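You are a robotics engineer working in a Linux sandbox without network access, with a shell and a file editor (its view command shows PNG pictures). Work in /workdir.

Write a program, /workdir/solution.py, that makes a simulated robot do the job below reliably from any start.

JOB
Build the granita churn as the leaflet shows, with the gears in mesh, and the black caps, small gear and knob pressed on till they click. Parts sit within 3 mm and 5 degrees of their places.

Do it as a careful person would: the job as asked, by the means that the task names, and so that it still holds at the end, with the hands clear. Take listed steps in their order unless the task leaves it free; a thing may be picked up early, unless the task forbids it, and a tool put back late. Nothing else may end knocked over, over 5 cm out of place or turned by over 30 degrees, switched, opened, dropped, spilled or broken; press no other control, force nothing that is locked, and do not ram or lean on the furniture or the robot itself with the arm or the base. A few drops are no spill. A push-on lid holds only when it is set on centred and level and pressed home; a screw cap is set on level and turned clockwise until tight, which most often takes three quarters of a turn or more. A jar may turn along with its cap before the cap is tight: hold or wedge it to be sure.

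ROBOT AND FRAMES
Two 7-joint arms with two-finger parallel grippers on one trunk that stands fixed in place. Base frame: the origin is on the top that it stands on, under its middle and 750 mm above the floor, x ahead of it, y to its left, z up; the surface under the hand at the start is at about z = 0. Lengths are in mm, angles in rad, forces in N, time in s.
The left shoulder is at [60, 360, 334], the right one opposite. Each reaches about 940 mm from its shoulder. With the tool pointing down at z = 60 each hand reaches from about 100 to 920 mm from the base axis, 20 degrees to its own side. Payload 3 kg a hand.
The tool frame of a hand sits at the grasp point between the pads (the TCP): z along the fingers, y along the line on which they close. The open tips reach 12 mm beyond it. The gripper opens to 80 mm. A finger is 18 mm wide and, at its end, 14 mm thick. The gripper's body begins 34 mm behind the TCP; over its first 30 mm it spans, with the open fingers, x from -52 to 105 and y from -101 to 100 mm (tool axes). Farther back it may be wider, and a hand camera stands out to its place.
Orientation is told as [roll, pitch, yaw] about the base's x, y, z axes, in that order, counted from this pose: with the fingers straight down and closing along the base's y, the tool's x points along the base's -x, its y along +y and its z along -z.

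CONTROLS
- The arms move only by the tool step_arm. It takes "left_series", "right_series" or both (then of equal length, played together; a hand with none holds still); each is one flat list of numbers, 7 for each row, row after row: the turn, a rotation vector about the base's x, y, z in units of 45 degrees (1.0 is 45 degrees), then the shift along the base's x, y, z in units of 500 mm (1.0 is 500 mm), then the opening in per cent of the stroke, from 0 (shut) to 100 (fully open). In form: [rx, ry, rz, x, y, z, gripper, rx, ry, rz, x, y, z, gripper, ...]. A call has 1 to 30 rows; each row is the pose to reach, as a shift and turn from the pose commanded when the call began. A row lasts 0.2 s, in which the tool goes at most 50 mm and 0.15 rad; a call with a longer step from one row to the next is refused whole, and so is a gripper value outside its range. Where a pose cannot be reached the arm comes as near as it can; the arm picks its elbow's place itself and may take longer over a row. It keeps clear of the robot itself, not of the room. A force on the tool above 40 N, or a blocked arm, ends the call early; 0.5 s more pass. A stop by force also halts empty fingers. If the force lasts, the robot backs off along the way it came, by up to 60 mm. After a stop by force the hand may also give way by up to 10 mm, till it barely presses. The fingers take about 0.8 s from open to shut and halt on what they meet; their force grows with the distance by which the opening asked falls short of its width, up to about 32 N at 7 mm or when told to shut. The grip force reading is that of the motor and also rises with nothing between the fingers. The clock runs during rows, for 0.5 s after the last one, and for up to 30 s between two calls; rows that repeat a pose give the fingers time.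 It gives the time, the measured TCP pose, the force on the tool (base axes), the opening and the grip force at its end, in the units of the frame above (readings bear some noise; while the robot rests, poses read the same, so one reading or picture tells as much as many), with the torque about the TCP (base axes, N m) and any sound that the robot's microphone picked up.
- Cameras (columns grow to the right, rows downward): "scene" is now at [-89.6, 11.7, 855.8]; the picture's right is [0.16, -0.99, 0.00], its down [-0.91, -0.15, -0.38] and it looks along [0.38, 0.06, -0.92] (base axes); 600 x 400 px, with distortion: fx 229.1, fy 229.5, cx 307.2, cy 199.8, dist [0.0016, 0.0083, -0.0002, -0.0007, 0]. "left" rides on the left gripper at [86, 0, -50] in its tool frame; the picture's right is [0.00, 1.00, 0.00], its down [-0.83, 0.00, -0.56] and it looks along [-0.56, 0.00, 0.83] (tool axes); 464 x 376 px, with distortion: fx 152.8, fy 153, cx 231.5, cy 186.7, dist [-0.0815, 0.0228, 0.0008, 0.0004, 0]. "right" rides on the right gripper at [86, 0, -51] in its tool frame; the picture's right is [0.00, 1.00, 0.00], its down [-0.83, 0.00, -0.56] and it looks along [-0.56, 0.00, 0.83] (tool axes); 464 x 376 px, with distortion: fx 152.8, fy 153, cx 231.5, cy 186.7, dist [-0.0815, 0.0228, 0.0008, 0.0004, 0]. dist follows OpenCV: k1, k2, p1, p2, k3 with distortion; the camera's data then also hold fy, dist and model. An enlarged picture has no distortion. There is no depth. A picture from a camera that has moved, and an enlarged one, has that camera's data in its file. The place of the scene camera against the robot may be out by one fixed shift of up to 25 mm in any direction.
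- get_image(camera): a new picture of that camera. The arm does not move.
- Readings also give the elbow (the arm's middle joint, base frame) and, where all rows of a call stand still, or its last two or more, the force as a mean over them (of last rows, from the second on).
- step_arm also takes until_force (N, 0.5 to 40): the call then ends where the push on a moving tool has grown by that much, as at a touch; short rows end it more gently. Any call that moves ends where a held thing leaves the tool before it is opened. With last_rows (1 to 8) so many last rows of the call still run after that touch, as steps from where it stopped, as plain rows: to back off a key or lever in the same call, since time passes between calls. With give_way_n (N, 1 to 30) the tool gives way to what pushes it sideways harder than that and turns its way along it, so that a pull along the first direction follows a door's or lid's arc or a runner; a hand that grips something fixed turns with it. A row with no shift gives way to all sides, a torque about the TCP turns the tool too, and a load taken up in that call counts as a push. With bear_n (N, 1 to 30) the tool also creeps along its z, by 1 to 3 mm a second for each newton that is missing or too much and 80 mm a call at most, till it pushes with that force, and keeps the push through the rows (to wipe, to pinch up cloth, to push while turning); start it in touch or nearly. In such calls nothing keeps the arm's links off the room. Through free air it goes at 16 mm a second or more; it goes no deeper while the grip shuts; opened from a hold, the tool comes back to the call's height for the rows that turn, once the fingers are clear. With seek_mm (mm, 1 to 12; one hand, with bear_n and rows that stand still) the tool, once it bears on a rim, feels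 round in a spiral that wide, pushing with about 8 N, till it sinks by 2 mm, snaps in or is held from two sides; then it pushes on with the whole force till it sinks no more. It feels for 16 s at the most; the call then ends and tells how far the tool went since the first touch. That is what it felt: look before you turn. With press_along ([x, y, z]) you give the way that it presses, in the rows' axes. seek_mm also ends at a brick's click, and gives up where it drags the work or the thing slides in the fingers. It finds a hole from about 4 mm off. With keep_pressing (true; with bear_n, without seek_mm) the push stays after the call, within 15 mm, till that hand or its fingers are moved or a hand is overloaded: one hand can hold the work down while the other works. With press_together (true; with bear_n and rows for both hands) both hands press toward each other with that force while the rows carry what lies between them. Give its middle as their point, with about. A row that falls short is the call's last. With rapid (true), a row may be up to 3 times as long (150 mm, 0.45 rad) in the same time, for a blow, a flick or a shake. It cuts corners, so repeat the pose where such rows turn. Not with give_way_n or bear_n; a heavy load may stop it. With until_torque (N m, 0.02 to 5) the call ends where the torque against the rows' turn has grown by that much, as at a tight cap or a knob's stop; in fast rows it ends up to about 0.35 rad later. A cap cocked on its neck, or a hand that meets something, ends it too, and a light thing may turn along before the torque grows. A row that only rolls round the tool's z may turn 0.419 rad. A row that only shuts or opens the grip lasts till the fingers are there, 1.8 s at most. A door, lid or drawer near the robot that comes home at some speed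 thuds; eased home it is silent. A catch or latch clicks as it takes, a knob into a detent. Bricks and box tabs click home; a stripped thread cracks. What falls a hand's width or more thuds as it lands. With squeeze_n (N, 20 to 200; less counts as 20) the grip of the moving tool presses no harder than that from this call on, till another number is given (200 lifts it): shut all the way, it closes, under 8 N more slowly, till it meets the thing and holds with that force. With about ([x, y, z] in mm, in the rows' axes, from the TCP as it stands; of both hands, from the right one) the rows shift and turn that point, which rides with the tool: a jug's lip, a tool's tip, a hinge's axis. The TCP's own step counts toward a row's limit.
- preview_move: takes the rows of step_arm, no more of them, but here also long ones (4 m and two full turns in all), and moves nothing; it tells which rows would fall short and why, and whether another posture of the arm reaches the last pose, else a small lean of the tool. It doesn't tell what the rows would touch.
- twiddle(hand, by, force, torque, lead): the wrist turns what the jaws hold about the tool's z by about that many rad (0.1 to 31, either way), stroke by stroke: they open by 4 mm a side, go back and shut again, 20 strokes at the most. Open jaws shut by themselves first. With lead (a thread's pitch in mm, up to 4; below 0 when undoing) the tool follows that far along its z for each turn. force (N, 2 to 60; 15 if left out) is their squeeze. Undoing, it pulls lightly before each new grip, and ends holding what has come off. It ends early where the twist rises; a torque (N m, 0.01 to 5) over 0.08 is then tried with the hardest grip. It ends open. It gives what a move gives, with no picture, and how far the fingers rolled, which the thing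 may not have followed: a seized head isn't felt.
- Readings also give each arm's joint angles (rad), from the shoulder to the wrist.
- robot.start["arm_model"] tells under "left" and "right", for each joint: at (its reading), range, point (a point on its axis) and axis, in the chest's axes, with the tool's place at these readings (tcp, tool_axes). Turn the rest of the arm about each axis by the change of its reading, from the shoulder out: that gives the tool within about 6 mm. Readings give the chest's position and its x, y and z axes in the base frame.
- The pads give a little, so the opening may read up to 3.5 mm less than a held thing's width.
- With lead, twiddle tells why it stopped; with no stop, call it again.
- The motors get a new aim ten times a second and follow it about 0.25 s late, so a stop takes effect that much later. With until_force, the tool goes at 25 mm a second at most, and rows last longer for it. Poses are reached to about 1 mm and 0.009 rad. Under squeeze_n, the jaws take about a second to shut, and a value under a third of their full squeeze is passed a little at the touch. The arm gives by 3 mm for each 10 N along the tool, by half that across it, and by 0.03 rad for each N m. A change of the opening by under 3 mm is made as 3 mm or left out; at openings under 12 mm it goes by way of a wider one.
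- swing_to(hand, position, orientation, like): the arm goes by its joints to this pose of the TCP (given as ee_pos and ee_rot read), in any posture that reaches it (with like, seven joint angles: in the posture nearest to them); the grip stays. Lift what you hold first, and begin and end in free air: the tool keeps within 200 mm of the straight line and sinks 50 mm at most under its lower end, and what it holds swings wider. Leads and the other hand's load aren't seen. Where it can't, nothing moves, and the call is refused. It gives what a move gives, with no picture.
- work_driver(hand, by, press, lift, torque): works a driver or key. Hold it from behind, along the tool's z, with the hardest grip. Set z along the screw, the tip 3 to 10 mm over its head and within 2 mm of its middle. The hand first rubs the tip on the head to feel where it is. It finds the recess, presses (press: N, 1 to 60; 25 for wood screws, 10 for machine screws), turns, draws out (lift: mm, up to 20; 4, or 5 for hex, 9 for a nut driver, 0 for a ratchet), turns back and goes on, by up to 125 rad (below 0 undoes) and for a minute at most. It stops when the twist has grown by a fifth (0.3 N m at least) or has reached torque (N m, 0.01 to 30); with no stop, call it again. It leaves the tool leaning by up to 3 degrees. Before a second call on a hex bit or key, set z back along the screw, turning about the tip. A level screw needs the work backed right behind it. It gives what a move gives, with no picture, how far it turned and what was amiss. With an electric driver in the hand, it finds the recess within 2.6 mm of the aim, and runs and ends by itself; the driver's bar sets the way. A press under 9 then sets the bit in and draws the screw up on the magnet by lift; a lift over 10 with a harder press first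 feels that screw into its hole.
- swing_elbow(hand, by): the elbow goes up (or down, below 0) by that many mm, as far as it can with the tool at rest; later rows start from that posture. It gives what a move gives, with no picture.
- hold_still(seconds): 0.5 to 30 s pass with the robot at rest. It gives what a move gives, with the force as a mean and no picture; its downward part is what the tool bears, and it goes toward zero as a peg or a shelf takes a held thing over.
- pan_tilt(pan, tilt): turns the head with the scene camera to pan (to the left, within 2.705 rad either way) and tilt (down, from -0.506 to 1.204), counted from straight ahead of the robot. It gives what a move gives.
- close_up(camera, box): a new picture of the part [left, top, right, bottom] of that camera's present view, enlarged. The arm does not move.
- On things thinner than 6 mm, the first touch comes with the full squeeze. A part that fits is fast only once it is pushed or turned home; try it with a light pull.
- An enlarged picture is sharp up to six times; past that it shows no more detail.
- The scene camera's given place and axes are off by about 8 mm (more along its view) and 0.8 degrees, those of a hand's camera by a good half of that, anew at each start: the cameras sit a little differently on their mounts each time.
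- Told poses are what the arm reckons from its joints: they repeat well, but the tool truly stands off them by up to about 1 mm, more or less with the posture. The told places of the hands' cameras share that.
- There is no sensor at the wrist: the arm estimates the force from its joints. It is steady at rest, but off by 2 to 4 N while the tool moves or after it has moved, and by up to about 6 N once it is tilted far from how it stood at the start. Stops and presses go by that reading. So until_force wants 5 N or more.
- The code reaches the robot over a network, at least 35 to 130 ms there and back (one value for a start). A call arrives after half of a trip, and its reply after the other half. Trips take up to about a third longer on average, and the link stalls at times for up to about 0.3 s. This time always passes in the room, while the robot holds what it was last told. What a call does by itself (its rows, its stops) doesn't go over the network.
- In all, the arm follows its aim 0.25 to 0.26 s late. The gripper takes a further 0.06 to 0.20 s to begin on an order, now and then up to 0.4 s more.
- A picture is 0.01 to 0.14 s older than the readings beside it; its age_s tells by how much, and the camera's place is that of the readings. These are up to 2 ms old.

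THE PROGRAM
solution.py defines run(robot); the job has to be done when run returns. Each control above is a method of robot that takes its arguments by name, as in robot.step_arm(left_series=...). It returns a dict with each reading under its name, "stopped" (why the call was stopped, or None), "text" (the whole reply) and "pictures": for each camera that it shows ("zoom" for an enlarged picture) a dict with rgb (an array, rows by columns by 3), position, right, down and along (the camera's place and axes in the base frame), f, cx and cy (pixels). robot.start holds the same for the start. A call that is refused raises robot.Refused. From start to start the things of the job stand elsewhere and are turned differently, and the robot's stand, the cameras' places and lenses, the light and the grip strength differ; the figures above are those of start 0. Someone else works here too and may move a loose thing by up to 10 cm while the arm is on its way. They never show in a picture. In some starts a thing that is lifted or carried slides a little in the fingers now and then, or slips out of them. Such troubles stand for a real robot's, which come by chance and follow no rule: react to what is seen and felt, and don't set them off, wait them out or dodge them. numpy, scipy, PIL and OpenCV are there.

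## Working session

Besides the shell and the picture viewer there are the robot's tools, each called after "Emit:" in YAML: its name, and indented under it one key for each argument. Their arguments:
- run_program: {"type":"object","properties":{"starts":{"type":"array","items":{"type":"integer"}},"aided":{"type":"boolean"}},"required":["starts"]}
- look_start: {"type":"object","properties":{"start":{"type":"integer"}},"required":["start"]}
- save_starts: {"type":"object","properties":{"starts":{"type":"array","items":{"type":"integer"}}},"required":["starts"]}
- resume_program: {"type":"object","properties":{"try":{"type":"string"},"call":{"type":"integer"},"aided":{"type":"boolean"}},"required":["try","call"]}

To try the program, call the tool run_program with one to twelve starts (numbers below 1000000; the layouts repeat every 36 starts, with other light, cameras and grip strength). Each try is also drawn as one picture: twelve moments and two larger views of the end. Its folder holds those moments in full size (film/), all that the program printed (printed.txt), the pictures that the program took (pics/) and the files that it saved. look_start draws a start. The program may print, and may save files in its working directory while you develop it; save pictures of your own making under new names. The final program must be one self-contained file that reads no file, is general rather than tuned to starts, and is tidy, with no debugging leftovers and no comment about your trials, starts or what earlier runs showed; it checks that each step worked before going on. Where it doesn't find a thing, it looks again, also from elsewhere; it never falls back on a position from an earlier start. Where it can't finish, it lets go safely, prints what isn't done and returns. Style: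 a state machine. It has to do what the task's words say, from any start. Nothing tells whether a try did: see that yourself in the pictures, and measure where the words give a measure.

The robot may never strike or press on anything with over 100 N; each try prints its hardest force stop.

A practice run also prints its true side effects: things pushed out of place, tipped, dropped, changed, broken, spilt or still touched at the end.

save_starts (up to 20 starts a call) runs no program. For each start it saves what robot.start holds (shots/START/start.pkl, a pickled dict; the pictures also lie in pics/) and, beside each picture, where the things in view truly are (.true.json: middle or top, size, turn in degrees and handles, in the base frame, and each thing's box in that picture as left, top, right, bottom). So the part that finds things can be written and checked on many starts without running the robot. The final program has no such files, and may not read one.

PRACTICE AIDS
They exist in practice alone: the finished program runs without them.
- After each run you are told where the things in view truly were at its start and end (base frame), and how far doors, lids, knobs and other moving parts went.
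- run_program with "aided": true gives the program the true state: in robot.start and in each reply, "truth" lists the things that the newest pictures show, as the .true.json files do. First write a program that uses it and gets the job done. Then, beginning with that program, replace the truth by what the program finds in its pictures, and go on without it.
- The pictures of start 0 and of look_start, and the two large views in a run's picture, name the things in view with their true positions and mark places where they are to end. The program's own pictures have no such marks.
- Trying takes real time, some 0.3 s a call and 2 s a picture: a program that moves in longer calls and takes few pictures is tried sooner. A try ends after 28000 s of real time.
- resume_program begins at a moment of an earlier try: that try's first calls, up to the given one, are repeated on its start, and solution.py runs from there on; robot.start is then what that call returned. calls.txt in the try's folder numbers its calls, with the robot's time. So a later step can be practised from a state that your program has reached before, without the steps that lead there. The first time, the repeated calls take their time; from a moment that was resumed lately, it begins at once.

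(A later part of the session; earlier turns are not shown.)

```bash
cd /workdir && sed -n 1,330p src/i_churn.py
```

```text
# ---------------------------------------------------------------- the state machine

STATIONS = {'right': [(240, -880), (420, -770), (240, -660), (420, -550), (240, -440), (420, -330), (240, -220),
                      (420, -110), (190, -50)],
            'left': [(190, 130), (420, 110), (270, 250), (420, 330), (240, 440)]}
SURVEY_HEIGHT, BELOW_FINGERS = 400.0, (100, 0, 364, 214)
PARKED = {'right': tool_at(280, -560, 600), 'left': tool_at(260, 490, 620)}
FOUND, MOST_SETBACKS = 0.45, 12
IN_HAND = (1.5, 0.5, 1.5, 0.02, 0.04, 0.01)
TOUCH = 7.0

Plan = collections.namedtuple('Plan', 'cost part hand grasp part_pose fetch bring target')


class Churn:
    """Each state is a method that does its share of the job and returns the next state."""

    def __init__(self, robot):
        self.robot = robot
        self.hands = [Hand(robot, name) for name in ('right', 'left')]
        self.trunk = Trunk([hand.arm.shoulder for hand in self.hands])
        unexplored = BENCH[::8, ::8].reshape(-1, 2)
        self.clutter = as_balls(np.c_[unexplored, np.where(unexplored[:, 0] > 400, 250, 150)], 12.0)
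        self.walls = np.array([740.0, 700.0])
        bare = Room(self.clutter, self.walls, self.trunk, MAST_BALLS)
        self.parks = {hand.name: bare.best_posture(hand.arm, [PARKED[hand.name]])[1] for hand in self.hands}
        self.close_views, self.wide_views = [], []
        self.stand, self.parts, self.built = None, [], []
        self.plan = None  # for the part that is being dealt with
        self.aim = np.eye(4)  # that part's planned turn on its seat
        self.bias, self.clarity = np.eye(4), 1.0  # how that part showed in the fingers when it was taken
        self.clicks = 0  # how many the hand had heard before that part
        self.retreat = None  # the height and the pose by which the hand gets back into free air
        self.clues = []  # where to look first for a missing part
        self.setbacks, self.barred, self.trouble, self.failed = 0, [], None, None

    def run(self):
        state = self.rise
        while state:
            try:
                state = state()
            except (Trouble, self.robot.Refused) as trouble:
                print(f'{state.__name__}: {trouble}')
                self.setbacks, self.trouble, self.failed = self.setbacks + 1, trouble, state
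                state = self.recover if self.setbacks < MOST_SETBACKS else self.give_up

    @property
    def step(self):
        return STEPS[len(self.built)]

    @property
    def part(self):
        return self.plan.part

    @property
    def hand(self):
        return self.plan.hand

    # ------------------------------------------------------------ helpers: moving about

    def other(self, hand):
        return self.hands[hand is self.hands[0]]

    def room(self, hand, without=None, parked=True):
        """What a hand must keep clear of, with the other arm parked or where it is."""
        other = self.other(hand)
        things = [as_balls(part.skin, 0.0) for part in self.parts
                  if part is not without and part.holder not in self.hands]
        links = np.vstack([other.arm.column,
                           other.arm.balls(self.parks[other.name] if parked else other.joints, other.load)])
        return Room(np.vstack([self.clutter] + things), self.walls, self.trunk,
                    np.vstack([MAST_BALLS, links + (0, 0, 0, 18)]))

    def park(self, hand):
        if norm(origin(hand.pose) - origin(PARKED[hand.name])) > 20:
            hand.travel(self.parks[hand.name], self.room(hand, parked=False))

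    def go(self, hand, posture):
        """Takes a hand to a posture, once the other arm is out of the way."""
        self.park(self.other(hand))
        hand.travel(posture, self.room(hand))

    def go_to(self, way):
        """Takes the hand to the top of a way, and asks the robot whether it would follow it down."""
        try:
            self.go(self.hand, way.posture)
            if not self.hand.can_follow(way.poses[1:]):
                raise NoWay(f'the {self.hand.name} arm cannot reach down as planned')
        except NoWay:
            self.barred.append((self.hand.name, way.poses[-1]))
            raise
        self.retreat = way.poses[1][2, 3], way.poses[0]

    def back_off(self):
        """Takes the hand straight up, and from there back to where it came down from."""
        if self.retreat:
            (height, hover), hand = self.retreat, self.hand
            if hand.pose[2, 3] < height - 2:
                hand.move(raised(hand.pose, height - hand.pose[2, 3]), pace=12)
            if hand.pose[2, 3] < hover[2, 3] - 5:
                hand.move(hover, pace=25)
            self.retreat = None

    def let_go(self):
        self.hand.unload()
        self.hand.grip(self.plan.grasp.width + RELEASE)
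        self.back_off()

    def visit(self, hand, poses, count):
        """Takes the hand to as many of the poses as it can reach, up to `count`; yields at each."""
        room = self.room(hand)
        for pose in poses:
            found = count and room.around_hand(pose, hand.gap) > 15 and room.best_posture(hand.arm, [pose], 3.0)
            if found and room.around_arm(hand.arm, found[1], hand.load) > 10:
                try:
                    self.go(hand, found[1])
                except NoWay:
                    continue
                count -= 1
                yield pose

    def circle_over(self, hand, point, height, count):
        """Visits poses from which the hand's camera looks down on a point from several sides."""
        heading = yaw_of(hand.pose @ POINTING_DOWN)
        poses = [standing(*point[:2], height + back / 3, heading + turned) @ tool_at(-back, 0, 0)
                 for back in (0, 110, 220) for turned in (0, 1.2, -1.2, 2.4, -2.4)]
        return self.visit(hand, poses, count)

    def tour(self, hand, variant):
        """Visits the stations over the hand's side of the bench; each `variant` has other points of view."""
        heading, aside = 0.5 * np.sin(2.0 * variant), 50 * np.sin(1.3 * variant)
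        stations = [tool_at(x, y + aside, SURVEY_HEIGHT, heading) for x, y in STATIONS[hand.name]]
        return self.visit(hand, stations, len(stations))

    # ------------------------------------------------------------ helpers: looking

    def screened(self, views, part):
        """The views, with the hand and all the other parts as what may hide `part`."""
        for view in views:
            view.blockers[1:] = [(other.shape, other.pose) for other in self.parts if other is not part
                                 and norm(origin(other.pose) - origin(part.pose)) < 250]
        return views

    def look(self, hand, part, margin):
        return self.screened([hand.look_at(part.skin[::20], margin)], part)[0]

    def detect(self, kind, views):
        """Adds the parts of a kind that are still missing, as far as the views show them; tells how many."""
        missing = sum(step.kind is kind for step in STEPS) - sum(part.kind is kind for part in self.parts)
        added = []
        for mark, rest, spot in candidates(kind, views, missing):
            part = Part(kind, rest, spot)
            if len(added) < missing and mark > FOUND and not any(overlap(each, part) for each in self.parts + added):
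                added.append(part)
        self.parts += added
        return len(added)

    def sight_loose(self, span):
        """Takes a close look at the part on the bench and updates its pose."""
        part = self.part
        spot, mark = settle(part.rest, part.spot, [self.look(self.hand, part, span + 6)], span)
        if mark < FOUND:
            raise Lost(f'the {part.kind.name} is not where it was')
        part.lay(part.rest, spot)

    def sight_stand(self, views):
        """Updates the stand's pose, and so those of the parts in it; tells whether the views show enough for that."""
        stand, views = self.stand, self.screened(views, self.stand)
        if edge_count(stand.shape, stand.pose, views) < 70:
            return False
        for span in (3, 10, 30):
            pose = stand.pose if span == 3 else search(stand.shape, stand.pose, views, (span, span, 0, 0, 0, span / 120))
            pose, support = fit(stand.shape, pose, views, (span, span, 0.3, 0, 0, span / 120))
            if support > 0.62:
                stand.local = pose
                return True
        raise StandMoved('the stand is not where it was')

    def sight_seat(self):
        """Updates the seat's pose by the stand or, where the hand hides that, by the part that bears the seat."""
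        base = self.base()
        if not self.sight_stand([self.look(self.hand, self.stand, 10)]) and base is not self.stand:
            views = [self.look(self.hand, base, 8)]
            if edge_count(base.shape, base.pose, views) > 70:
                pose, support = fit(base.shape, base.pose, views, (1.5, 1.5, 0, 0, 0, 0.02))
                if support < 0.4:
                    raise StandMoved(f'the {base.kind.name} is not where it was')
                base.attach(self.stand, pose)

    def fit_load(self, view, freedom, wide=False):
        """The pose of the held part in the tool's frame, as the view shows it, and its support."""
        shape, tool = self.part.shape.moved(self.part.local), view.tool
        if wide:
            tool = search(shape, tool, [view], freedom)
        tool, support = fit(shape, tool, [view], freedom, (10, 6, 4, 3, 2, 2))
        return inverse(view.tool) @ tool @ self.part.local, support

    def sight_load(self):
        """Follows the held part, which may have slid in the fingers; tells whether it shows there."""
        view = self.look(self.hand, self.part, 10)
        seen, support = self.fit_load(view, IN_HAND)
        if support < 0.8 * self.clarity:
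            other, other_support = self.fit_load(view, (8, 0, 8, 0, 0.15, 0), True)
            if other_support > support + 0.08:
                seen, support = other, other_support
        if support > 0.5 * self.clarity:
            self.part.local = seen @ self.bias
        return support > 0.5 * self.clarity

    def sight_built(self):
        """Looks at the part on its seat from two sides and updates its pose; returns that pose's merit."""
        part, hand, views, closer = self.part, self.hand, [], []
        for _ in self.circle_over(hand, origin(part.pose), 260, 2):
            views.append(self.look(hand, self.stand, 10))
            closer.append(self.look(hand, part, 14))
        self.sight_stand(views)
        closer, twist = self.screened(closer, part), 0.05 * bool(part.kind.period)
        starts = [part.pose, search(part.shape, part.pose, closer, (3, 3, 3, 0, 0, twist))]
        fits = [fit(part.shape, start, closer, (2, 2, 3, 0, 0, twist)) for start in starts]
        if max(support for _, support in fits) < 0.55:
            higher = search(part.shape, raised(part.pose, 8), closer, (4, 4, 8, 0, 0, 2 * twist))
            fits.append(fit(part.shape, higher, closer, (2, 2, 3, 0.05, 0.05, twist)))
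        part.attach(self.stand, max(fits, key=lambda each: each[1])[0])
        return merit(part.shape, part.pose, closer)

    # ------------------------------------------------------------ helpers: planning

    def base(self):
        return next((part for part in self.built if part.kind is self.step.base), self.stand)

    def seat(self):
        """The pose that the present step's part is to have."""
        step, stand = self.step, self.stand.pose
        x, y, _ = carry(inverse(stand) @ self.base().pose, (*step.at, 0))
        return stand @ standing(x, y, step.z, step.yaw)

    def height(self):
        """How far the part is above its seat."""
        return self.part.pose[2, 3] - self.seat()[2, 3]

    def seats(self, part):
        """The (cost, pose) pairs in which a part may sit on its seat."""
        seat = self.seat()
        if part.kind is not LARGE_GEAR:
            return [(0.0, seat @ turn(Z * yaw)) for yaw in spins(part.kind.period)]
        small = self.built[-1].pose
        across = np.arctan2(*(origin(seat) - origin(small))[1::-1])
        meshing = across - CRANK_TO_TOOTH - (yaw_of(small) + PI / 12 - across) / 2
        first = wrap(meshing - yaw_of(seat), PI / 12)
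        return [(1.5 if yaw else 0.0, seat @ turn(Z * (first + yaw))) for yaw in spins(PI / 12)]

    def free_spots(self, part):
        """Places on the bench, with much room around them, at which a part may be put down."""
        grid = np.array([(x, y, 30) for x in range(240, 500, 15) for y in range(-420, 300, 15)], float)
        room = np.minimum(self.room(self.hands[0], without=part).around_points(grid) - part.rest.radius, 90)
        room[norm(grid[:, :2] - origin(part.pose)[:2]) < 30] -= 50
        room -= norm(grid[:, :2] - (330, origin(self.stand.pose)[1])) / 20
        spots = []
        while len(spots) < 4 and room.max() > 5:
            spots.append(shift(*grid[room.argmax(), :2]))
            room[norm(grid - grid[room.argmax()]) < 70] = 0
        return spots

    def stopovers(self, part):
        """The (cost, pose) pairs in which a part may be put down so that it can then be built in."""
        rest, kept, targets = part.kind.rests[0], (part.rest, part.holder, part.local), []
        for spot in self.free_spots(part):
            for yaw in np.arange(0, rest.period - 0.01, PI / 4) if rest.alike > 1 else [0.0]:
                part.lay(rest, spot @ turn(Z * yaw))
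                onward = self.best_plan(part, self.seats(part), EASY - 0.5)
                if onward:
                    turns = spins(rest.period if rest.alike > 1 else 0)
                    targets += [(onward.cost / 3, part.spot @ turn(Z * each) @ rest.pose) for each in turns]
            if len(targets) > 8:
                break
        part.rest, part.holder, part.local = kept
        return targets

    def allowed(self, hand, ends):
        """The (cost, tool pose) pairs, with no end of cost for those at which this hand has failed."""
        barred = [pose for name, pose in self.barred if name == hand.name]
        return [(np.inf if any(norm(origin(end) - origin(pose)) < 6 and norm(rotvec_between(end, pose)) < 0.12
                               for pose in barred) else cost, end) for cost, end in ends]

    def best_plan(self, part, targets, bound):
        """The cheapest way to take a part from the bench to one of the `targets` (cost, pose)."""
        rooms = {hand: self.room(hand, without=part) for hand in self.hands if hand.aimed}
        room, best = next(iter(rooms.values())), None
        poses = [part.spot @ turn(Z * yaw) @ part.rest.pose for yaw in spins(part.rest.period)]
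        for grasp in part.rest.grasps:
            if grasp.cost + 0.3 >= bound:
                break
            gap, hold = opening_for(grasp), inverse(part.rest.pose) @ grasp.pose
            picks = priced(room, [(grasp.cost, pose) for pose in poses], hold, gap)
            if min(cost for cost, _ in picks) >= bound:
                continue
            places = priced(room, targets, hold, grasp.width + RELEASE)
            load = carry(inverse(hold), part.shape.skin[::8])
            for hand in rooms:
                change = 0.3 if self.plan and hand is not self.hand else 0.0
                left = bound - change - min(cost for cost, _ in places)
                fetch = best_way(rooms[hand], hand.arm, self.allowed(hand, picks), gap, load, left)
                bring = fetch and best_way(rooms[hand], hand.arm, self.allowed(hand, places), gap, load,
                                           bound - change - fetch.cost, clear_height(targets))
                if bring:
                    bound = change + fetch.cost + bring.cost
                    best = Plan(bound, part, hand, grasp, poses[fetch.end], fetch, bring, targets[bring.end][1])
        return best

    def adopt(self, plan):
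        self.plan, self.aim = plan, inverse(self.seat()) @ plan.target

    # ------------------------------------------------------------ states: getting to know the bench

    def rise(self):
        for hand in self.hands:
            hand.move(raised(hand.pose, max(0, SURVEY_HEIGHT - hand.pose[2, 3])))
        return self.survey

    def survey(self):
        self.close_views, self.wide_views = [], []
        for hand in self.hands:
            views = []
            for _ in self.tour(hand, self.setbacks):
                views.append(hand.look(BELOW_FINGERS))
                self.wide_views.append(hand.look_wide())
            if not views:
                raise Trouble(f'the {hand.name} hand reached no point of view')
```

```bash
cd /workdir && sed -n 331,660p src/i_churn.py
```

```text
            hand.wood = np.median([view.wood for view in views if view.colours], 0)
            self.close_views += views
        self.walls = np.minimum(bench_limits(self.wide_views) - 5, 735)
        return self.find_stand

    def find_stand(self):
        found = candidates(STAND, self.close_views, 0)
        if not found or found[0][0] < FOUND:
            raise Trouble('the stand is not to be seen')
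        self.stand = Part(STAND, *found[0][1:])
        self.parts = [self.stand]
        return self.calibrate

    def calibrate(self):
        """Finds how each camera truly sits on its hand, from views all round the stand."""
        stand, seen = self.stand, []
        x, y, _ = origin(stand.pose)
        for hand in reversed(self.hands):
            ahead = np.arctan2(y - hand.arm.shoulder[1], x - hand.arm.shoulder[0])
            poses = [standing(x, y, z, ahead + hand.arm.side * heading) @ tool_at(forward, 0, 0, 0, lean)
                     for heading, z, forward, lean in ((-1.6, 290, 10, 0), (-0.6, 330, 130, 0.3), (0.3, 300, -110, -0.4),
                                                       (1.3, 290, 10, 0), (2.6, 290, 10, 0), (0, 340, -250, -0.6),
                                                       (0, 400, 0, 0), (0.4, 420, -330, -0.6))]
            views = [self.look(hand, stand, 15) for _ in self.visit(hand, poses, 5)]
            for offset in np.vstack([0 * X, 4 * np.eye(3), -4 * np.eye(3)]) if len(views) > 1 else []:
                for view in views:
                    view.pose = view.told @ shift(*offset)
                pose, support = fit(stand.shape, stand.pose, views, (8, 8, 1, 0, 0, 0.05), (20, 14, 10, 7, 5, 3, 2, 2),
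                                    (8, 8, 8, 0.02, 0.02, 0.02))
                if support > 0.75:
                    hand.correction, hand.aimed = inverse(views[0].told) @ views[0].pose, True
                    stand.local, seen = pose, seen + views
                    break
        if not seen:
            raise Trouble('the cameras could not be calibrated on the stand')
        for view in self.close_views + self.wide_views:
            view.pose = view.told @ view.hand.correction
        vote = badge_side(stand.pose, seen + self.close_views)
        if abs(vote) < 0.1:
            raise Trouble('the badge on the stand is not to be seen')
        stand.local = stand.pose @ turn(Z * PI * (vote < 0))
        return self.map_bench

    def map_bench(self):
        for kind in (PACK, CAN, PADDLE, LID, BRIDGE, LARGE_GEAR, CAP, SMALL_GEAR, KNOB):
            self.detect(kind, self.close_views)
        self.clutter = clutter(obstacle_points(self.wide_views), self.parts)
        self.close_views, self.wide_views = [], []
        return self.choose

    # ------------------------------------------------------------ states: fetching a part

    def choose(self):
        """Picks the next part and a plan for it: straight to its seat if that is easy, else by way of a free spot."""
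        if len(self.built) == len(STEPS):
            return self.finish
        loose = [part for part in self.parts if part.kind is self.step.kind and part.holder is None]
        if not loose:
            return self.seek
        best = None
        for offer, bound in ((self.seats, EASY), (self.stopovers, HARD), (self.seats, HARD)):
            for part in loose:
                targets = offer(part)
                best = targets and self.best_plan(part, targets, best.cost if best else bound) or best
            if best:
                self.adopt(best)
                best.part.local = best.part_pose
                return self.approach
        raise Trouble(f'there is no way to take the {self.step.kind.name}')

    def approach(self):
        self.go_to(self.plan.fetch)
        if self.hand.opening < Hand.STROKE:
            self.hand.grip(Hand.STROKE)
        self.sight_loose(8)
        shifted = norm(self.part.skin - carry(self.plan.part_pose, self.part.shape.skin)).max()
        if shifted > 4:
            self.retreat = None
            return self.choose
        return self.grasp

    def grasp(self):
        part, hand = self.part, self.hand
        hand.grip(opening_for(self.plan.grasp))
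        hand.move(raised(part.spot @ self.plan.grasp.pose, NEAR))
        self.sight_loose(2)
        self.close_on(part.spot @ self.plan.grasp.pose)
        return self.carry

    def close_on(self, pose):
        """Goes down around the part, grips it and notes how it lies in the fingers."""
        part, hand = self.part, self.hand
        hand.move(raised(pose, 5), pace=6, until_force=TOUCH + 1)
        hand.move(pose, pace=3)
        hand.grip(0)
        if abs(hand.gap - self.plan.grasp.width) > 2.5:
            raise Lost(f'the fingers did not close on the {part.kind.name} as they should')
        view = self.look(hand, part, 10)
        x, _, z = carry(inverse(view.tool), origin(pose))
        nod = rotvec_between(view.tool, pose) @ pose[:3, 1]
        part.holder, part.local = hand, shift(x, 0, z) @ turn(Y * nod) @ inverse(pose) @ part.pose
        seen, self.clarity = self.fit_load(view, IN_HAND)
        self.bias = inverse(seen) @ part.local
        hand.take_on(carry(part.local, part.shape.skin))
        self.clicks = hand.clicks

    def carry(self):
        self.back_off()
        self.sight_load()
        self.go_to(self.plan.bring)
        return self.set_down if on_bench(self.plan.target) else self.insert

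    def route(self):
        """Plans anew for the part in the hand: to its seat or, after repeated trouble, to a free spot."""
        part, plan, hand = self.part, self.plan, self.hand
        room, load = self.room(hand), carry(part.local, part.shape.skin[::8])
        for offer in (self.seats, self.stopovers) if self.setbacks % 3 else (self.stopovers, self.seats):
            targets = offer(part)
            places = self.allowed(hand, priced(room, targets, inverse(part.local), plan.grasp.width + RELEASE))
            bring = targets and best_way(room, hand.arm, places, hand.gap, load, HARD, clear_height(targets))
            if bring:
                self.adopt(plan._replace(bring=bring, target=targets[bring.end][1]))
                return self.carry
        raise Trouble(f'there is nowhere to take the {part.kind.name}')

    def set_down(self):
        part, hand = self.part, self.hand
        self.sight_load()
        pose = self.plan.target @ inverse(part.local)
        hand.move(raised(pose, NEAR))
        if hand.slide(-Z * (NEAR - 5), pace=5, until_force=TOUCH):
            hand.slide(-Z * 9, pace=1.2, until_force=5)
        rest = part.kind.rests[0]
        part.lay(rest, self.plan.target @ inverse(rest.pose))
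        self.let_go()
        self.setbacks += 1
        return self.choose if self.setbacks < MOST_SETBACKS else self.give_up

    # ------------------------------------------------------------ states: building it in

    def insert(self):
        """Brings the part over its seat, looking at both on the way down."""
        part, step, hand = self.part, self.step, self.hand
        for height in (step.lead + 14, step.lead + 2.5):
            if not self.sight_load():
                raise Trouble(f'the {part.kind.name} does not show in the fingers')
            self.sight_seat()
            over = raised(self.seat() @ self.aim, height) @ inverse(part.local)
            hand.align(over, carry(part.local, part.shape.skin[::10]))
        self.retreat = over[2, 3] + 8, self.retreat[1]
        return self.lower

    def lower(self):
        """Lowers the part till it bears, and feels for the way on wherever it catches."""
        hand, catches = self.hand, 0
        while self.height() > 4:
            before = self.height()
            way, pace = (12, 1.5) if before > self.step.lead - 4 or catches else (before - 3, 4)
            if not hand.slide(-Z * min(way, before - 2), pace=pace, until_force=TOUCH) and self.height() > before - 1:
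                catches += 1
                if catches > 4:
                    raise Trouble(f'the {self.part.kind.name} did not go in')
                self.work_free(catches)
        return self.press

    def work_free(self, catches):
        """Twists the large gear into mesh; feels in a spiral for any other hole."""
        hand, down = self.hand, [0, 0, -1]
        if self.part.kind is LARGE_GEAR and self.height() < GEAR_THICKNESS + 1 and catches % 2:
            twists = np.outer(np.sin(np.arange(1, 17) * PI / 8), (0, 0, 0, 0, 0, 0.12))
            hand.rows(twists, bear_n=6, press_along=down, about=(origin(self.part.pose) - origin(hand.pose)).tolist())
        else:
            hand.rows(np.zeros((3, 6)), bear_n=12, seek_mm=3, press_along=down)

    def press(self):
        for push in (16, 23) if self.step.clicks else (10,):
            if self.hand.clicks == self.clicks:
                self.hand.slide(-Z * (max(self.height(), 0) + 3 + 0.4 * push), pace=1.2, until_force=push)
        return self.release

    def release(self):
        self.part.attach(self.stand, self.seat() @ self.aim)
        self.let_go()
        return self.check

    def check(self):
        """Looks whether the part sits as it should."""
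        part, hand = self.part, self.hand
        hand.grip(Hand.STROKE)
        if self.sight_built() < 0.2:
            raise Lost(f'the {part.kind.name} is not on its seat')
        if self.height() > 2.5 or self.step.clicks and hand.clicks == self.clicks:
            self.setbacks += 1
            if self.setbacks >= MOST_SETBACKS:
                return self.give_up
            return self.push_home if self.step.clicks and self.height() < 5 else self.retake
        self.built.append(part)
        self.setbacks, self.barred, self.clues = 0, [], []
        return self.choose

    def retake(self):
        """Takes hold of a part that sits too high, to lower it again."""
        hand, pose = self.hand, self.part.pose @ inverse(self.part.rest.pose) @ self.plan.grasp.pose
        self.go_to(self.plan.bring)
        hand.grip(opening_for(self.plan.grasp))
        hand.move(raised(pose, NEAR))
        self.retreat = pose[2, 3] + self.step.lead + 10, self.retreat[1]
        self.close_on(pose)
        return self.lower

    def push_home(self):
        """Presses on the top of a part that has not clicked, with the fingers shut."""
        part, hand = self.part, self.hand
        top = part.skin[:, 2].max()
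        room, ends = self.room(hand, without=part), [tool_at(*origin(part.pose)[:2], top + 11.7, yaw) for yaw in spins(0)]
        way = best_way(room, hand.arm, priced(room, [(0.0, end) for end in ends], np.eye(4), 0), 0, np.zeros((1, 3)),
                       HARD, 70)
        if not way:
            raise Trouble(f'there is no way to press on the {part.kind.name}')
        self.go_to(way)
        hand.grip(0)
        hand.move(raised(way.poses[-1], 5), pace=10)
        hand.slide(-Z * 24, pace=1.2, until_force=30)
        self.back_off()
        if hand.clicks == self.clicks and self.height() < 1.2:
            self.clicks = -1
        return self.check

    # ------------------------------------------------------------ states: trouble and the end

    def recover(self):
        """Gets the hand back into free air and decides where to take up the job again."""
        if self.close_views or not self.stand:
            return self.survey
        if self.failed in (self.choose, self.route):
            self.barred = []
        if self.failed == self.grasp:
            self.barred.append((self.hand.name, self.plan.fetch.poses[-1]))
        if not self.plan or self.part in self.built or self.part not in self.parts:
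            return self.choose
        part, hand = self.part, self.hand
        if hand.held_gap:
            self.back_off()
            return self.seek_stand if isinstance(self.trouble, StandMoved) else self.route
        slipped, missed = part.holder is hand, isinstance(self.trouble, Lost)
        if slipped and self.failed in (self.insert, self.lower, self.press):
            return self.release
        if slipped or missed:
            self.clues = [origin(part.pose)] + [origin(self.plan.part_pose)] * slipped
            self.parts.remove(part)
        self.let_go()
        return self.seek_stand if isinstance(self.trouble, StandMoved) else self.resume

    def resume(self):
        """Takes up the job again by what has become of the part."""
        if self.part not in self.parts:
            return self.seek
        if self.part.holder is self.hand:
            return self.route
        return self.choose if self.part.holder is None or self.part in self.built else self.check

    def seek(self):
        """Looks for a missing part: around where it was last seen, then all over the bench."""
        kind, hands = self.step.kind, [hand for hand in self.hands if hand.aimed]
        for hand in hands:
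            if hand.opening < Hand.STROKE:
                hand.grip(Hand.STROKE)
        for clue in self.clues:
            hand = min(hands, key=lambda each: norm(each.arm.shoulder - clue) - 300 * (each is self.hand))
            views = [hand.look_at(clue * (1, 1, 0), 170) for _ in self.circle_over(hand, clue, 300, 3)]
            if self.detect(kind, views):
                break
        else:
            views = [hand.look(BELOW_FINGERS) for hand in self.hands for _ in self.tour(hand, self.setbacks + 1)]
            if not self.detect(kind, views):
                self.setbacks += 3
                raise Trouble(f'the {kind.name} is not to be seen')
        self.clutter = apart_from(self.parts[-1:], self.clutter)
        return self.choose

    def seek_stand(self):
        """Finds the stand again after it has been moved."""
        stand, hand = self.stand, self.hand
        views = [hand.look_at(origin(stand.pose), 220) for _ in self.circle_over(hand, origin(stand.pose), 380, 3)]
        found = [spot for mark, _, spot in candidates(STAND, views, 0) if mark > 0.2
                 and norm(origin(spot) - origin(stand.pose)) < 160]
        if found:
            stand.local = found[0] @ turn(Z * PI * (found[0][:3, 0] @ stand.pose[:3, 0] < 0))
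        self.sight_stand(views)
        return self.resume

    def give_up(self):
        """Puts down what is held, clears the hands away and tells what is left to do."""
        for last_step in (self.put_away, *(functools.partial(self.park, hand) for hand in self.hands)):
            try:
                last_step()
            except (Trouble, self.robot.Refused) as trouble:
                print(f'give_up: {trouble}')
        print('Not done:', ', '.join(step.kind.name for step in STEPS[len(self.built):]) or 'parking the hands')

    def put_away(self):
        if self.plan and self.hand.held_gap:
            self.back_off()
            self.adopt(self.plan._replace(bring=self.plan.fetch, target=self.plan.part_pose))
            self.go_to(self.plan.bring)
            self.set_down()
        elif self.plan:
            self.let_go()

    def finish(self):
        for hand in self.hands:
            self.park(hand)
        print('The churn is built.')


def run(robot):
    Churn(robot).run()
```

```bash
cd /workdir && cat dev/lay.py dev/data.py dev/ex.py | head -120; ls runs/025_start1 runs/025_start1/ck; cat runs/025_start1/printed.txt; grep -E "STATE" runs/025_start1/log.txt | head -30
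```

```text
import json, collections, numpy as np
D=collections.defaultdict(list)
for s in range(36):
    seen={}
    for c in ('scene','left','right'):
        d=json.load(open(f'shots/{s}/pics/000_{c}.true.json'))
        for t in d['things']:
            seen[(t['name'],tuple(t['centre']))]=t
    cnt=collections.Counter(k[0] for k in seen)
    for k,t in seen.items(): D[k[0]].append((s,t))
    st=[t for k,t in seen.items() if k[0]=='churn stand'][0]
    kn=[t for k,t in seen.items() if k[0]=='crank knob']
    print(s,st['centre'],st['yaw'],[(t['centre'],t['yaw'],t['tilt']) for t in kn], {k:v for k,v in cnt.items() if k in('chiller pack','locking cap')}, len(seen))
for n,l in D.items():
    c=np.array([t['centre'] for s,t in l]); 
    print(n,len(l),c.min(0),c.max(0),set(tuple(t['size']) for s,t in l) if len(set(tuple(t['size']) for s,t in l))<5 else 'many', set(t['tilt'] for s,t in l), set(k for s,t in l for k in t)-{'name','centre','size','yaw','tilt','foot_top_z','box'})
from lib import *
np.set_printoptions(precision=2,suppress=True,linewidth=200)
def load(d):
    S=pickle.load(open(d+'/shots.pkl','rb'));T=pickle.load(open(d+'/truth.pkl','rb'));return S,T
def calibrated(d):
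    S,T=load(d);V=[View(s,camera_pose(s)) for s in S if s['tag']=='survey']
    rest=STAND.rests[0];q,m=settle(rest,proposals(rest,V,1)[0],V);C={}
    for h in('right','left'):
        W=[]
        for s in S:
            if s['tag']=='stand' and s['cam']==h:
                v=View(s,camera_pose(s),[(hand_shape(80),tool_of(s['state'],h))]);v.told=v.pose;W.append(v)
        C[h]=np.eye(4)
        if W:
            p,sup=fit(rest.shape,q,W,(8,8,1,0,0,.05),(20,14,10,7,5,3,2,2),(8,8,8,.02,.02,.02));C[h]=inverse(W[0].told)@W[0].pose
    out={}
    for s in S:
        if s['tag'] in('survey','wide'):
            v=View(s,camera_pose(s)@C[s['cam']],[(hand_shape(80),tool_of(s['state'],s['cam']))]);v.colours;out.setdefault(s['tag'],[]).append(v)
    return out,T,p
def cloud_pic(P):
    I=np.zeros((420,900,3),np.uint8);P=P[P[:,2].argsort()]
    col=cv2.applyColorMap(np.clip(P[:,2]/280*255,0,255).astype(np.uint8)[:,None],cv2.COLORMAP_JET)[:,0]
    for p,c in zip(P,col): cv2.circle(I,(int((700-p[1])/2),int((780-p[0])/2)),1,c.tolist(),-1)
    return I
"""Experiments from a checkpoint."""
import sys;sys.path.insert(0,'/workdir/dev')
from debug import *
import debug
def start(robot,path):
    robot=Proxy(robot);u=U(open(path,'rb'));u.robot=robot
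    G['n'],G['clock'],name,c=u.load();return c
def say(h,tag=''):
    r=h.reading;print(tag,r[h.name+'_ee_pos'],r[h.name+'_force'],r[h.name+'_wrist_torque'],short(r['stopped'])[:120])
def truth(h,*names):
    h.look_wide()
    for t in G['truth']:
        if any(n in t['name'] for n in names): print('  ',t['name'],t['centre'],t['yaw'],t['tilt'],t['foot_top_z'])
runs/025_start1:
calls.txt
ck
cloud.png
dbg
film
film.png
log.txt
pics
printed.txt
solution.py
views.pkl

runs/025_start1/ck:
0075_choose.pkl
0088_carry.pkl
0094_insert.pkl
0103_lower.pkl
0109_check.pkl
0117_choose.pkl
0122_recover.pkl
0123_choose.pkl
0135_carry.pkl
0141_insert.pkl
0153_lower.pkl
0159_check.pkl
0166_choose.pkl
0177_carry.pkl
0183_insert.pkl
0193_lower.pkl
0199_check.pkl
0207_choose.pkl
0211_recover.pkl
0212_choose.pkl
0223_carry.pkl
0229_insert.pkl
0238_lower.pkl
0244_check.pkl
0251_choose.pkl
0261_carry.pkl
0267_insert.pkl
0275_lower.pkl
0281_check.pkl
0288_choose.pkl
0298_carry.pkl
0304_insert.pkl
0313_lower.pkl
0319_check.pkl
0326_choose.pkl
0336_carry.pkl
0342_insert.pkl
0354_lower.pkl
0360_check.pkl
0367_choose.pkl
0367_recover.pkl
approach: the right arm found no clear way
approach: the right arm found no clear way
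choose: there is no way to take the bridge
choose: there is no way to take the bridge
choose: there is no way to take the bridge
choose: there is no way to take the bridge
choose: there is no way to take the bridge
choose: there is no way to take the bridge
choose: there is no way to take the bridge
choose: there is no way to take the bridge
choose: there is no way to take the bridge
choose: there is no way to take the bridge
choose: there is no way to take the bridge
choose: there is no way to take the bridge
Not done: bridge, cap, cap, small gear, large gear, knob
real 320 cpu 79
   0.0 STATE rise 0  calls 0
   2.1 STATE survey 0  calls 2
  44.2 STATE find_stand 0  calls 49
  44.2 STATE calibrate 0  calls 49
  82.3 STATE map_bench 0  calls 75
  82.3 STATE choose 0  calls 75
  82.3 STATE approach 0 chiller pack calls 75
 113.8 STATE grasp 0 chiller pack calls 81
 121.7 STATE carry 0 chiller pack calls 88
 129.2 STATE insert 0 chiller pack calls 94
 135.5 STATE lower 0 chiller pack calls 103
 141.6 STATE press 0 chiller pack calls 105
 143.5 STATE release 0 chiller pack calls 106
 148.1 STATE check 0 chiller pack calls 109
 154.0 STATE choose 1 chiller pack calls 117
 154.0 STATE approach 1 chiller pack calls 117
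 166.3 STATE recover 1 chiller pack calls 122
 167.4 STATE resume 1 chiller pack calls 123
 167.4 STATE choose 1 chiller pack calls 123
 167.4 STATE approach 1 chiller pack calls 123
 172.9 STATE grasp 1 chiller pack calls 128
 179.9 STATE carry 1 chiller pack calls 135
 186.5 STATE insert 1 chiller pack calls 141
 194.5 STATE lower 1 chiller pack calls 153
 200.5 STATE press 1 chiller pack calls 155
 202.6 STATE release 1 chiller pack calls 156
 207.4 STATE check 1 chiller pack calls 159
 212.3 STATE choose 2 chiller pack calls 166
 212.3 STATE approach 2 chiller pack calls 166
 219.6 STATE grasp 2 chiller pack calls 170
```

View /workdir/runs/025_start1/cloud.png

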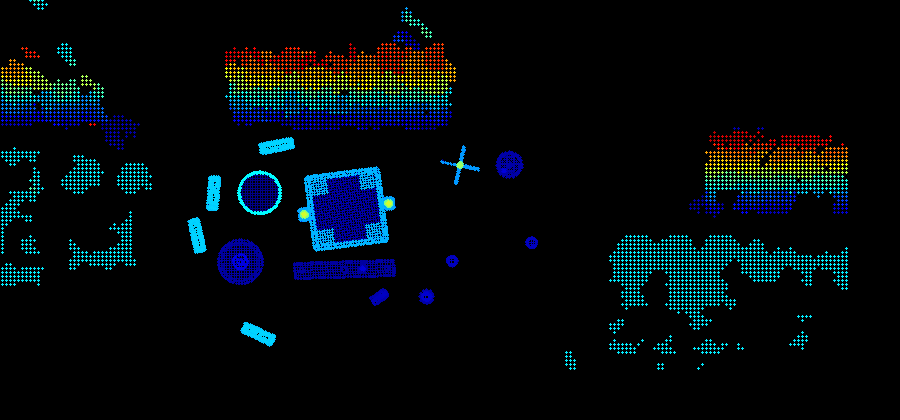

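```bash
cd /workdir && awk '/STATE approach 7/{f=1} f' runs/025_start2/log.txt | grep -v NEW | sed 's/   */ /g' | cut -c1-200 | head -75
```

```text
 460.2 STATE approach 7 bridge calls 378
 465.0 swing l -> [140.5, -187.7, 144.4] F [0.0, -0.7, -0.2] gap 80.1 
 465.0 settle [-0.55 -0.47 0.45] at [ 139.99 -188.03 -115.5 ] 0.94
 465.0 STATE grasp 7 bridge calls 381
 466.6 step_ l (1, [0.0, 0.0, 0.0], 42) -> [140.5, -187.8, 144.6] F [0.0, -0.7, -0.1] gap 42.1 
 468.0 step_ l (4, [-0.2, 0.5, -94.9], 42) -> [140.2, -187.8, 50.1] F [-1.2, -1.1, -1.6] gap 42.1 
 468.0 settle [ 0.18 0.16 -0.09] at [ 140.06 -188.25 -115.59] 0.95
 470.0 step_ l (6, [0.2, 0.3, -30.4], 42) {'until_force': 8.0} -> [140.2, -187.0, 19.0] F [-1.3, -1.1, -1.7] gap 42.1 
 471.0 step_ l (2, [0.2, -0.5, -4.3], 42) -> [140.5, -187.4, 14.6] F [-0.6, -0.3, -0.8] gap 42.1 
 472.0 step_ l (1, [0.0, 0.0, 0.0], 0) -> [140.5, -187.4, 14.6] F [-0.5, -0.2, -0.7] gap 29.9 
 472.0 fit fit_load [-0.12 -0.22 -0.36 -0.09 0.13 -0.29] 0.94
 472.0 STATE carry 7 bridge calls 388
 473.4 step_ l (3, [0.0, 0.0, 35.1], 0) -> [140.5, -186.6, 49.5] F [0.3, -0.9, -4.3] gap 29.6 
 475.0 step_ l (4, [0.0, -1.4, 95.2], 0) -> [141.3, -188.7, 145.6] F [0.1, 0.1, -2.3] gap 29.9 
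 475.0 HELD off gear bridge [-1. -1.6 -1.2] tilt 28 0
 475.0 fit fit_load [ 0.15 -0. 0.22 -0.01 -0.16 -0. ] 0.26
 475.0 fit fit_load [-1.16 -0. 0.95 0. 0.95 0. ] 0.26
 478.8 swing l -> [464.4, 25.0, 241.7] F [-0.6, -1.7, -2.1] gap 29.4 
 480.4 swing l -> [355.7, -147.8, 224.6] F [-0.2, -1.6, -1.3] gap 29.4 
 480.4 HELD off gear bridge [ 0.3 -5.5 -6.3] tilt 15 0
 480.4 STATE insert 7 bridge calls 394
 480.4 HELD off gear bridge [ 0.3 -5.5 -6.3] tilt 15 0
 480.4 fit fit_load [ 0.22 0.1 0.71 0.05 -0.32 0.19] 0.38
 480.4 fit fit_load [ 0.11 0. 0.77 -0. 1.59 0. ] 0.46
 480.4 TROUBLE the bridge does not show in the fingers
 480.4 STATE recover 7 bridge calls 395
 480.4 STATE route 7 bridge calls 395
 480.4 plan bridge left cost 2.01 grasp 30 0.6 fetch 0.85 [ 141. -188. 15. 0. -11. -116.] bring 1.14 [ 356. -148. 155. 0. -12. -88.] cpu 0.0
 480.4 STATE carry 7 bridge calls 395
 480.4 HELD off gear bridge [ 0.3 -5.5 -6.3] tilt 15 0
 480.4 fit fit_load [ 0.38 -0.05 0.19 0.1 0.45 0.06] 0.33
 480.4 fit fit_load [ 0.47 0. -0.48 -0. -0.34 0. ] 0.41
 481.9 HELD off gear bridge [ 0.3 -5.5 -6.3] tilt 15 0
 481.9 swing l -> [356.0, -147.3, 224.9] F [0.1, -1.4, -1.9] gap 29.4 
 481.9 HELD off gear bridge [-0.1 -6. -6.6] tilt 15 0
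 481.9 STATE insert 7 bridge calls 398
 481.9 HELD off gear bridge [-0.1 -6. -6.6] tilt 15 0
 481.9 fit fit_load [0.35 0.02 0.37 0.13 0.17 0.16] 0.36
 481.9 fit fit_load [0.12 0. 2.56 0. 2.5 0. ] 0.47
 481.9 HELD off gear bridge [-0.5 0.6 7.5] tilt 15 11
 481.9 edges 0
 483.4 step_ l (2, [-0.6, 9.4, -26.7], 0) -> [355.9, -137.9, 197.8] F [-0.4, -2.7, -2.9] gap 29.4 
 484.2 HELD off gear bridge [-1.4 2.3 -0.4] tilt 4 0
 484.2 step_ l (1, [-0.5, 0.0, 0.4], 0) -> [354.9, -137.8, 199.0] F [-0.6, -3.1, -3.2] gap 29.4 
 485.0 HELD off gear bridge [ 0.5 1.2 -2.6] tilt 4 0
 485.0 step_ l (1, [0.5, -0.1, -0.8], 0) -> [355.7, -138.0, 197.4] F [-0.7, -2.2, -2.7] gap 29.4 
 485.0 HELD off gear bridge [-0.3 1.4 -1. ] tilt 4 0
 485.0 fit fit_load [ 0.2 0.07 1.16 -0.1 0.87 -0.01] 0.52
 485.0 fit fit_load [ 0.09 0. 0.19 -0. -0.27 -0. ] 0.5
 485.0 HELD off gear bridge [-0.6 1.4 1.4] tilt 4 1
 485.0 edges 0
 486.4 HELD off gear bridge [-2.6 2.4 -7.6] tilt 3 1
 486.4 step_ l (1, [-0.7, 0.3, -9.1], 0) -> [354.4, -137.9, 188.7] F [0.0, -2.3, -1.9] gap 29.4 
 487.2 HELD off gear bridge [-0.5 1.5 0.3] tilt 3 0
 487.2 step_ l (1, [0.6, 0.2, -0.4], 0) -> [355.3, -138.3, 188.6] F [-0.4, -0.7, -2.8] gap 29.4 
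 488.0 HELD off gear bridge [-1.1 3.9 0.6] tilt 3 0
 488.0 step_ l (1, [-0.3, 0.6, -0.3], 0) -> [354.6, -137.1, 188.3] F [-0.6, 0.2, -2.0] gap 29.4 
 488.8 HELD off gear bridge [0.4 1.7 0.7] tilt 3 0
 488.8 step_ l (1, [0.4, -0.6, -0.0], 0) -> [355.6, -137.6, 188.1] F [-0.9, -0.9, -2.1] gap 29.4 
 488.8 STATE lower 7 bridge calls 409
 490.6 HELD off gear bridge [-0.5 2.2 -2.1] tilt 1 0
 490.6 step_ l (8, [-0.0, -0.0, -12.0], 0) {'until_force': 7.0} -> [355.7, -137.7, 184.7] F [-0.7, 0.1, -0.9] gap 29.4 stopped in row 6 (left hand): TOUCH 
 492.1 HELD off gear bridge [-1.6 2.3 1.5] tilt 1 0
 492.1 step_ l (8, [-0.0, -0.0, -12.0], 0) {'until_force': 7.0} -> [355.1, -137.7, 185.0] F [-1.9, -2.3, 0.2] gap 29.4 stopped in row 4 (left hand): TOUCH 
 498.9 step_ l (3, [0.0, 0.0, 0.0], 0) {'bear_n': 12, 'seek_mm': 3, 'press_along': [0, 0, -1]} -> [352.0, -134.8, 172.6] F [-1.8, -1.6, 0.2] gap 29.4 stopped in row 3 (left hand): it sank and bears ag
 500.4 HELD off gear bridge [-1.3 2.7 1.8] tilt 7 2
 500.4 step_ l (7, [-0.0, -0.0, -10.1], 0) {'until_force': 7.0} -> [352.3, -134.9, 172.7] F [-0.5, -2.7, 0.0] gap 29.4 stopped in row 4 (left hand): TOUCH 
 515.4 step_ l (3, [0.0, 0.0, 0.0], 0) {'bear_n': 12, 'seek_mm': 3, 'press_along': [0, 0, -1]} -> [350.2, -132.8, 157.6] F [0.0, -0.8, -1.8] gap 29.4 stopped in row 3 (left hand): it sank and bears ag
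 515.4 STATE press 7 bridge calls 414
 517.1 HELD off gear bridge [-1.9 3.2 3.6] tilt 16 4
 517.1 step_ l (6, [-0.0, -0.0, -7.0], 0) {'until_force': 10} -> [350.2, -133.2, 157.5] F [-0.4, -0.6, -1.0] gap 29.4 stopped in row 5 (left hand): TOUCH 
 517.1 STATE release 7 bridge calls 415
 518.1 step_ l (1, [0.0, 0.0, 0.0], 39) -> [350.3, -133.1, 157.8] F [-1.2, -0.4, -0.3] gap 39.5 
 519.5 step_ l (4, [0.0, 0.0, 38.5], 39) -> [349.8, -132.9, 195.8] F [-1.6, -1.3, -2.1] gap 39.5 
 520.7 step_ l (3, [6.1, -14.7, 29.2], 39) -> [356.6, -148.0, 224.9] F [0.4, -0.3, -2.1] gap 39.5 
```

```bash
cd /workdir && grep -E "fit fit_load|STATE (grasp|carry|insert|lower)" runs/025_start2/log.txt | sed 's/   */ /g; s/calls.*//' | cut -c1-110 | awk '/STATE/{printf "\n%s ", $0; next} {printf "| %s", substr($0, index($0,"[")) }' | cut -c1-260 | grep -v lower
```

```text
 114.7 STATE grasp 0 chiller pack  | [-0.19 0.03 0.25 -0.22 0.27 0.07] 0.93
 121.7 STATE carry 0 chiller pack  | [ 0.51 0.05 0.34 -0.3 -0.26 0.06] 0.78
 126.7 STATE insert 0 chiller pack  | [-1.03 0.16 0.54 0.03 0.25 0.13] 0.88| [-0.29 -0.09 -0.24 -0.32 1.16 0.21] 0.91
 160.3 STATE grasp 1 chiller pack  | [-0.26 -0.38 0.48 0.4 -0.06 0.32] 1.0
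 168.3 STATE carry 1 chiller pack  | [-0.24 -0.35 0.53 0.39 -0.1 0.3 ] 1.0
 175.6 STATE insert 1 chiller pack  | [-0.18 -0.3 0.44 0.43 -0.09 0.32] 0.71| [ 1.89 0. -0.05 0. -1.19 0. ] 0.51| [-0.66 -0.62 0.72 0.29 0. 0.12] 1.0
 205.9 STATE grasp 2 chiller pack  | [-0.55 -0.26 0.7 -0.13 -0.08 0.14] 1.0
 213.2 STATE carry 2 chiller pack  | [-0.51 -0.28 0.63 -0.23 0.04 -0.03] 1.0
 220.8 STATE insert 2 chiller pack  | [-0.58 -0.41 0.58 -0.41 0.02 0.16] 0.93| [-1.06 -0.32 0.93 0.13 0.27 -0.02] 0.95
 249.3 STATE grasp 3 chiller pack  | [-0.32 -0. 0.25 -0.4 -0.07 0.36] 0.82
 256.6 STATE carry 3 chiller pack  | [-0.11 -0.09 0.17 -0.35 -0.04 0.36] 0.81
 265.9 STATE insert 3 chiller pack  | [-0.22 -0.22 0.06 -0.48 -0.1 0.24] 0.6| [-0.32 0. -0.19 0. 0.28 -0. ] 0.64| [-0.89 -0.09 1.41 -0.5 -0.29 0.3 ] 0.74
 297.0 STATE grasp 4 can  
 325.7 STATE grasp 4 can  | [ 0.19 -0.48 0.19 -0.16 -0.18 -0.02] 0.97
 332.7 STATE carry 4 can  | [ 0.24 -0.41 0.17 0.91 -0.07 -0.02] 0.99
 340.0 STATE insert 4 can  | [ 0.2 -0.44 0.16 -0.08 -0.17 -0.02] 0.98| [ 0.21 -0.49 0.09 -0.15 -0.19 -0.02] 0.99
 377.5 STATE grasp 5 paddle  | [-0.38 0.07 -0.09 0.22 0.12 -0.22] 0.94
 385.5 STATE carry 5 paddle  | [-0.09 0.14 -0.35 0.16 -0.05 -0.24] 0.92
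 392.2 STATE insert 5 paddle  | [-0.75 0.04 0.01 0.19 0.35 -0.16] 0.92| [-0.13 0.01 -0.32 0.14 0.04 -0.27] 0.94
 425.3 STATE grasp 6 lid  | [-0.34 0.06 0.03 -0.09 -0.14 0. ] 0.96
 432.4 STATE carry 6 lid  | [-0.34 0.07 0.02 -0.08 -0.09 0. ] 0.94
 441.6 STATE insert 6 lid  | [-0.29 0.08 0.05 -0.04 0.09 0. ] 0.9| [-0.36 0.06 0.04 -0.08 -0.18 0. ] 0.92
 465.0 STATE grasp 7 bridge  | [-0.12 -0.22 -0.36 -0.09 0.13 -0.29] 0.94
 472.0 STATE carry 7 bridge  | [ 0.15 -0. 0.22 -0.01 -0.16 -0. ] 0.26| [-1.16 -0. 0.95 0. 0.95 0. ] 0.26
 480.4 STATE insert 7 bridge  | [ 0.22 0.1 0.71 0.05 -0.32 0.19] 0.38| [ 0.11 0. 0.77 -0. 1.59 0. ] 0.46
 480.4 STATE carry 7 bridge  | [ 0.38 -0.05 0.19 0.1 0.45 0.06] 0.33| [ 0.47 0. -0.48 -0. -0.34 0. ] 0.41
 481.9 STATE insert 7 bridge  | [0.35 0.02 0.37 0.13 0.17 0.16] 0.36| [0.12 0. 2.56 0. 2.5 0. ] 0.47| [ 0.2 0.07 1.16 -0.1 0.87 -0.01] 0.52| [ 0.09 0. 0.19 -0. -0.27 -0. ] 0.5
 539.4 STATE grasp 7 bridge  | [ 0.04 -0. -0.59 -0.04 0.08 -0.06] 0.99
 547.1 STATE carry 7 bridge  | [-0.34 -0.01 0.21 -0. 0.02 -0.02] 0.9
 553.8 STATE insert 7 bridge  | [-0. -0.03 -0.94 0. -0.24 0. ] 0.94| [-0.53 -0.01 -0.33 0.03 -0.05 0.02] 0.92
 594.6 STATE grasp 8 cap  | [ 0.31 0.13 0.42 -0.07 0.05 -0. ] 0.96
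 601.7 STATE carry 8 cap  | [ 0.2 0.11 0.45 -0.07 -0.06 -0. ] 0.91
 608.6 STATE insert 8 cap  | [ 0.3 0.13 0.48 -0.12 0.23 -0. ] 0.81| [ 0.31 0.13 0.47 -0.04 0.01 -0. ] 0.82
 636.5 STATE grasp 9 cap  | [-0.47 0.16 0.18 -0.19 -0.02 0.01] 0.92
 643.7 STATE carry 9 cap  | [-0.55 0.14 0.23 -0.12 -0.01 0. ] 0.94
 653.8 STATE insert 9 cap  | [-0.45 0.16 0.19 -0.17 -0.15 0.01] 0.94| [-0.49 0.15 0.17 -0.14 -0.07 0. ] 0.89
 679.5 STATE grasp 10 small gear  | [ 0.1 0.4 -0.24 1.69 0.19 -0.2 ] 0.81
 686.8 STATE carry 10 small gear  | [-0.2 0.34 -0.06 1.68 0.01 -0.13] 0.82
 695.0 STATE insert 10 small gear  | [ 0.33 0.3 -0.35 1.29 0.16 -0.19] 0.71| [-0.04 -0.01 -0.1 0.66 -0.33 -0.06] 0.61| [ 2.17 -0. -1.52 -0. 2.31 0. ] 0.58
 721.7 STATE grasp 11 large gear  | [-0.05 0.02 0.21 -0.53 0.04 0.07] 0.75
 730.0 STATE carry 11 large gear  | [-0.18 0.07 0.22 -0.67 0.26 0.12] 0.75
 737.2 STATE insert 11 large gear  | [-0.1 -0.01 0.22 -0.43 0.04 0.04] 0.77| [-0.05 0.01 0.26 -0.55 -0.02 0.09] 0.78
 789.0 STATE grasp 12 knob  | [-0.75 0.21 0.26 -0.14 0.82 0.01] 0.69
 796.4 STATE carry 12 knob  | [-0.69 0.32 0.32 -0.13 0.61 -0.05] 0.65| [-0.77 0.3 0.28 -0.02 0.93 -0.09] 0.61
 827.5 STATE grasp 12 knob  | [-0.24 0.19 -0.3 -0.08 0.91 0.03] 0.44
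 834.9 STATE carry 12 knob  | [-0.14 0.23 -0.3 -0.08 0.92 0.04] 0.48
 844.7 STATE insert 12 knob  | [-0.45 0.11 -0.27 -0.05 0.57 0.01] 0.38| [-0.4 0.21 -0.15 -0.08 1.01 0.04] 0.34| [-0.34 0. 0.03 -0. -0.31 -0. ] 0.49
```

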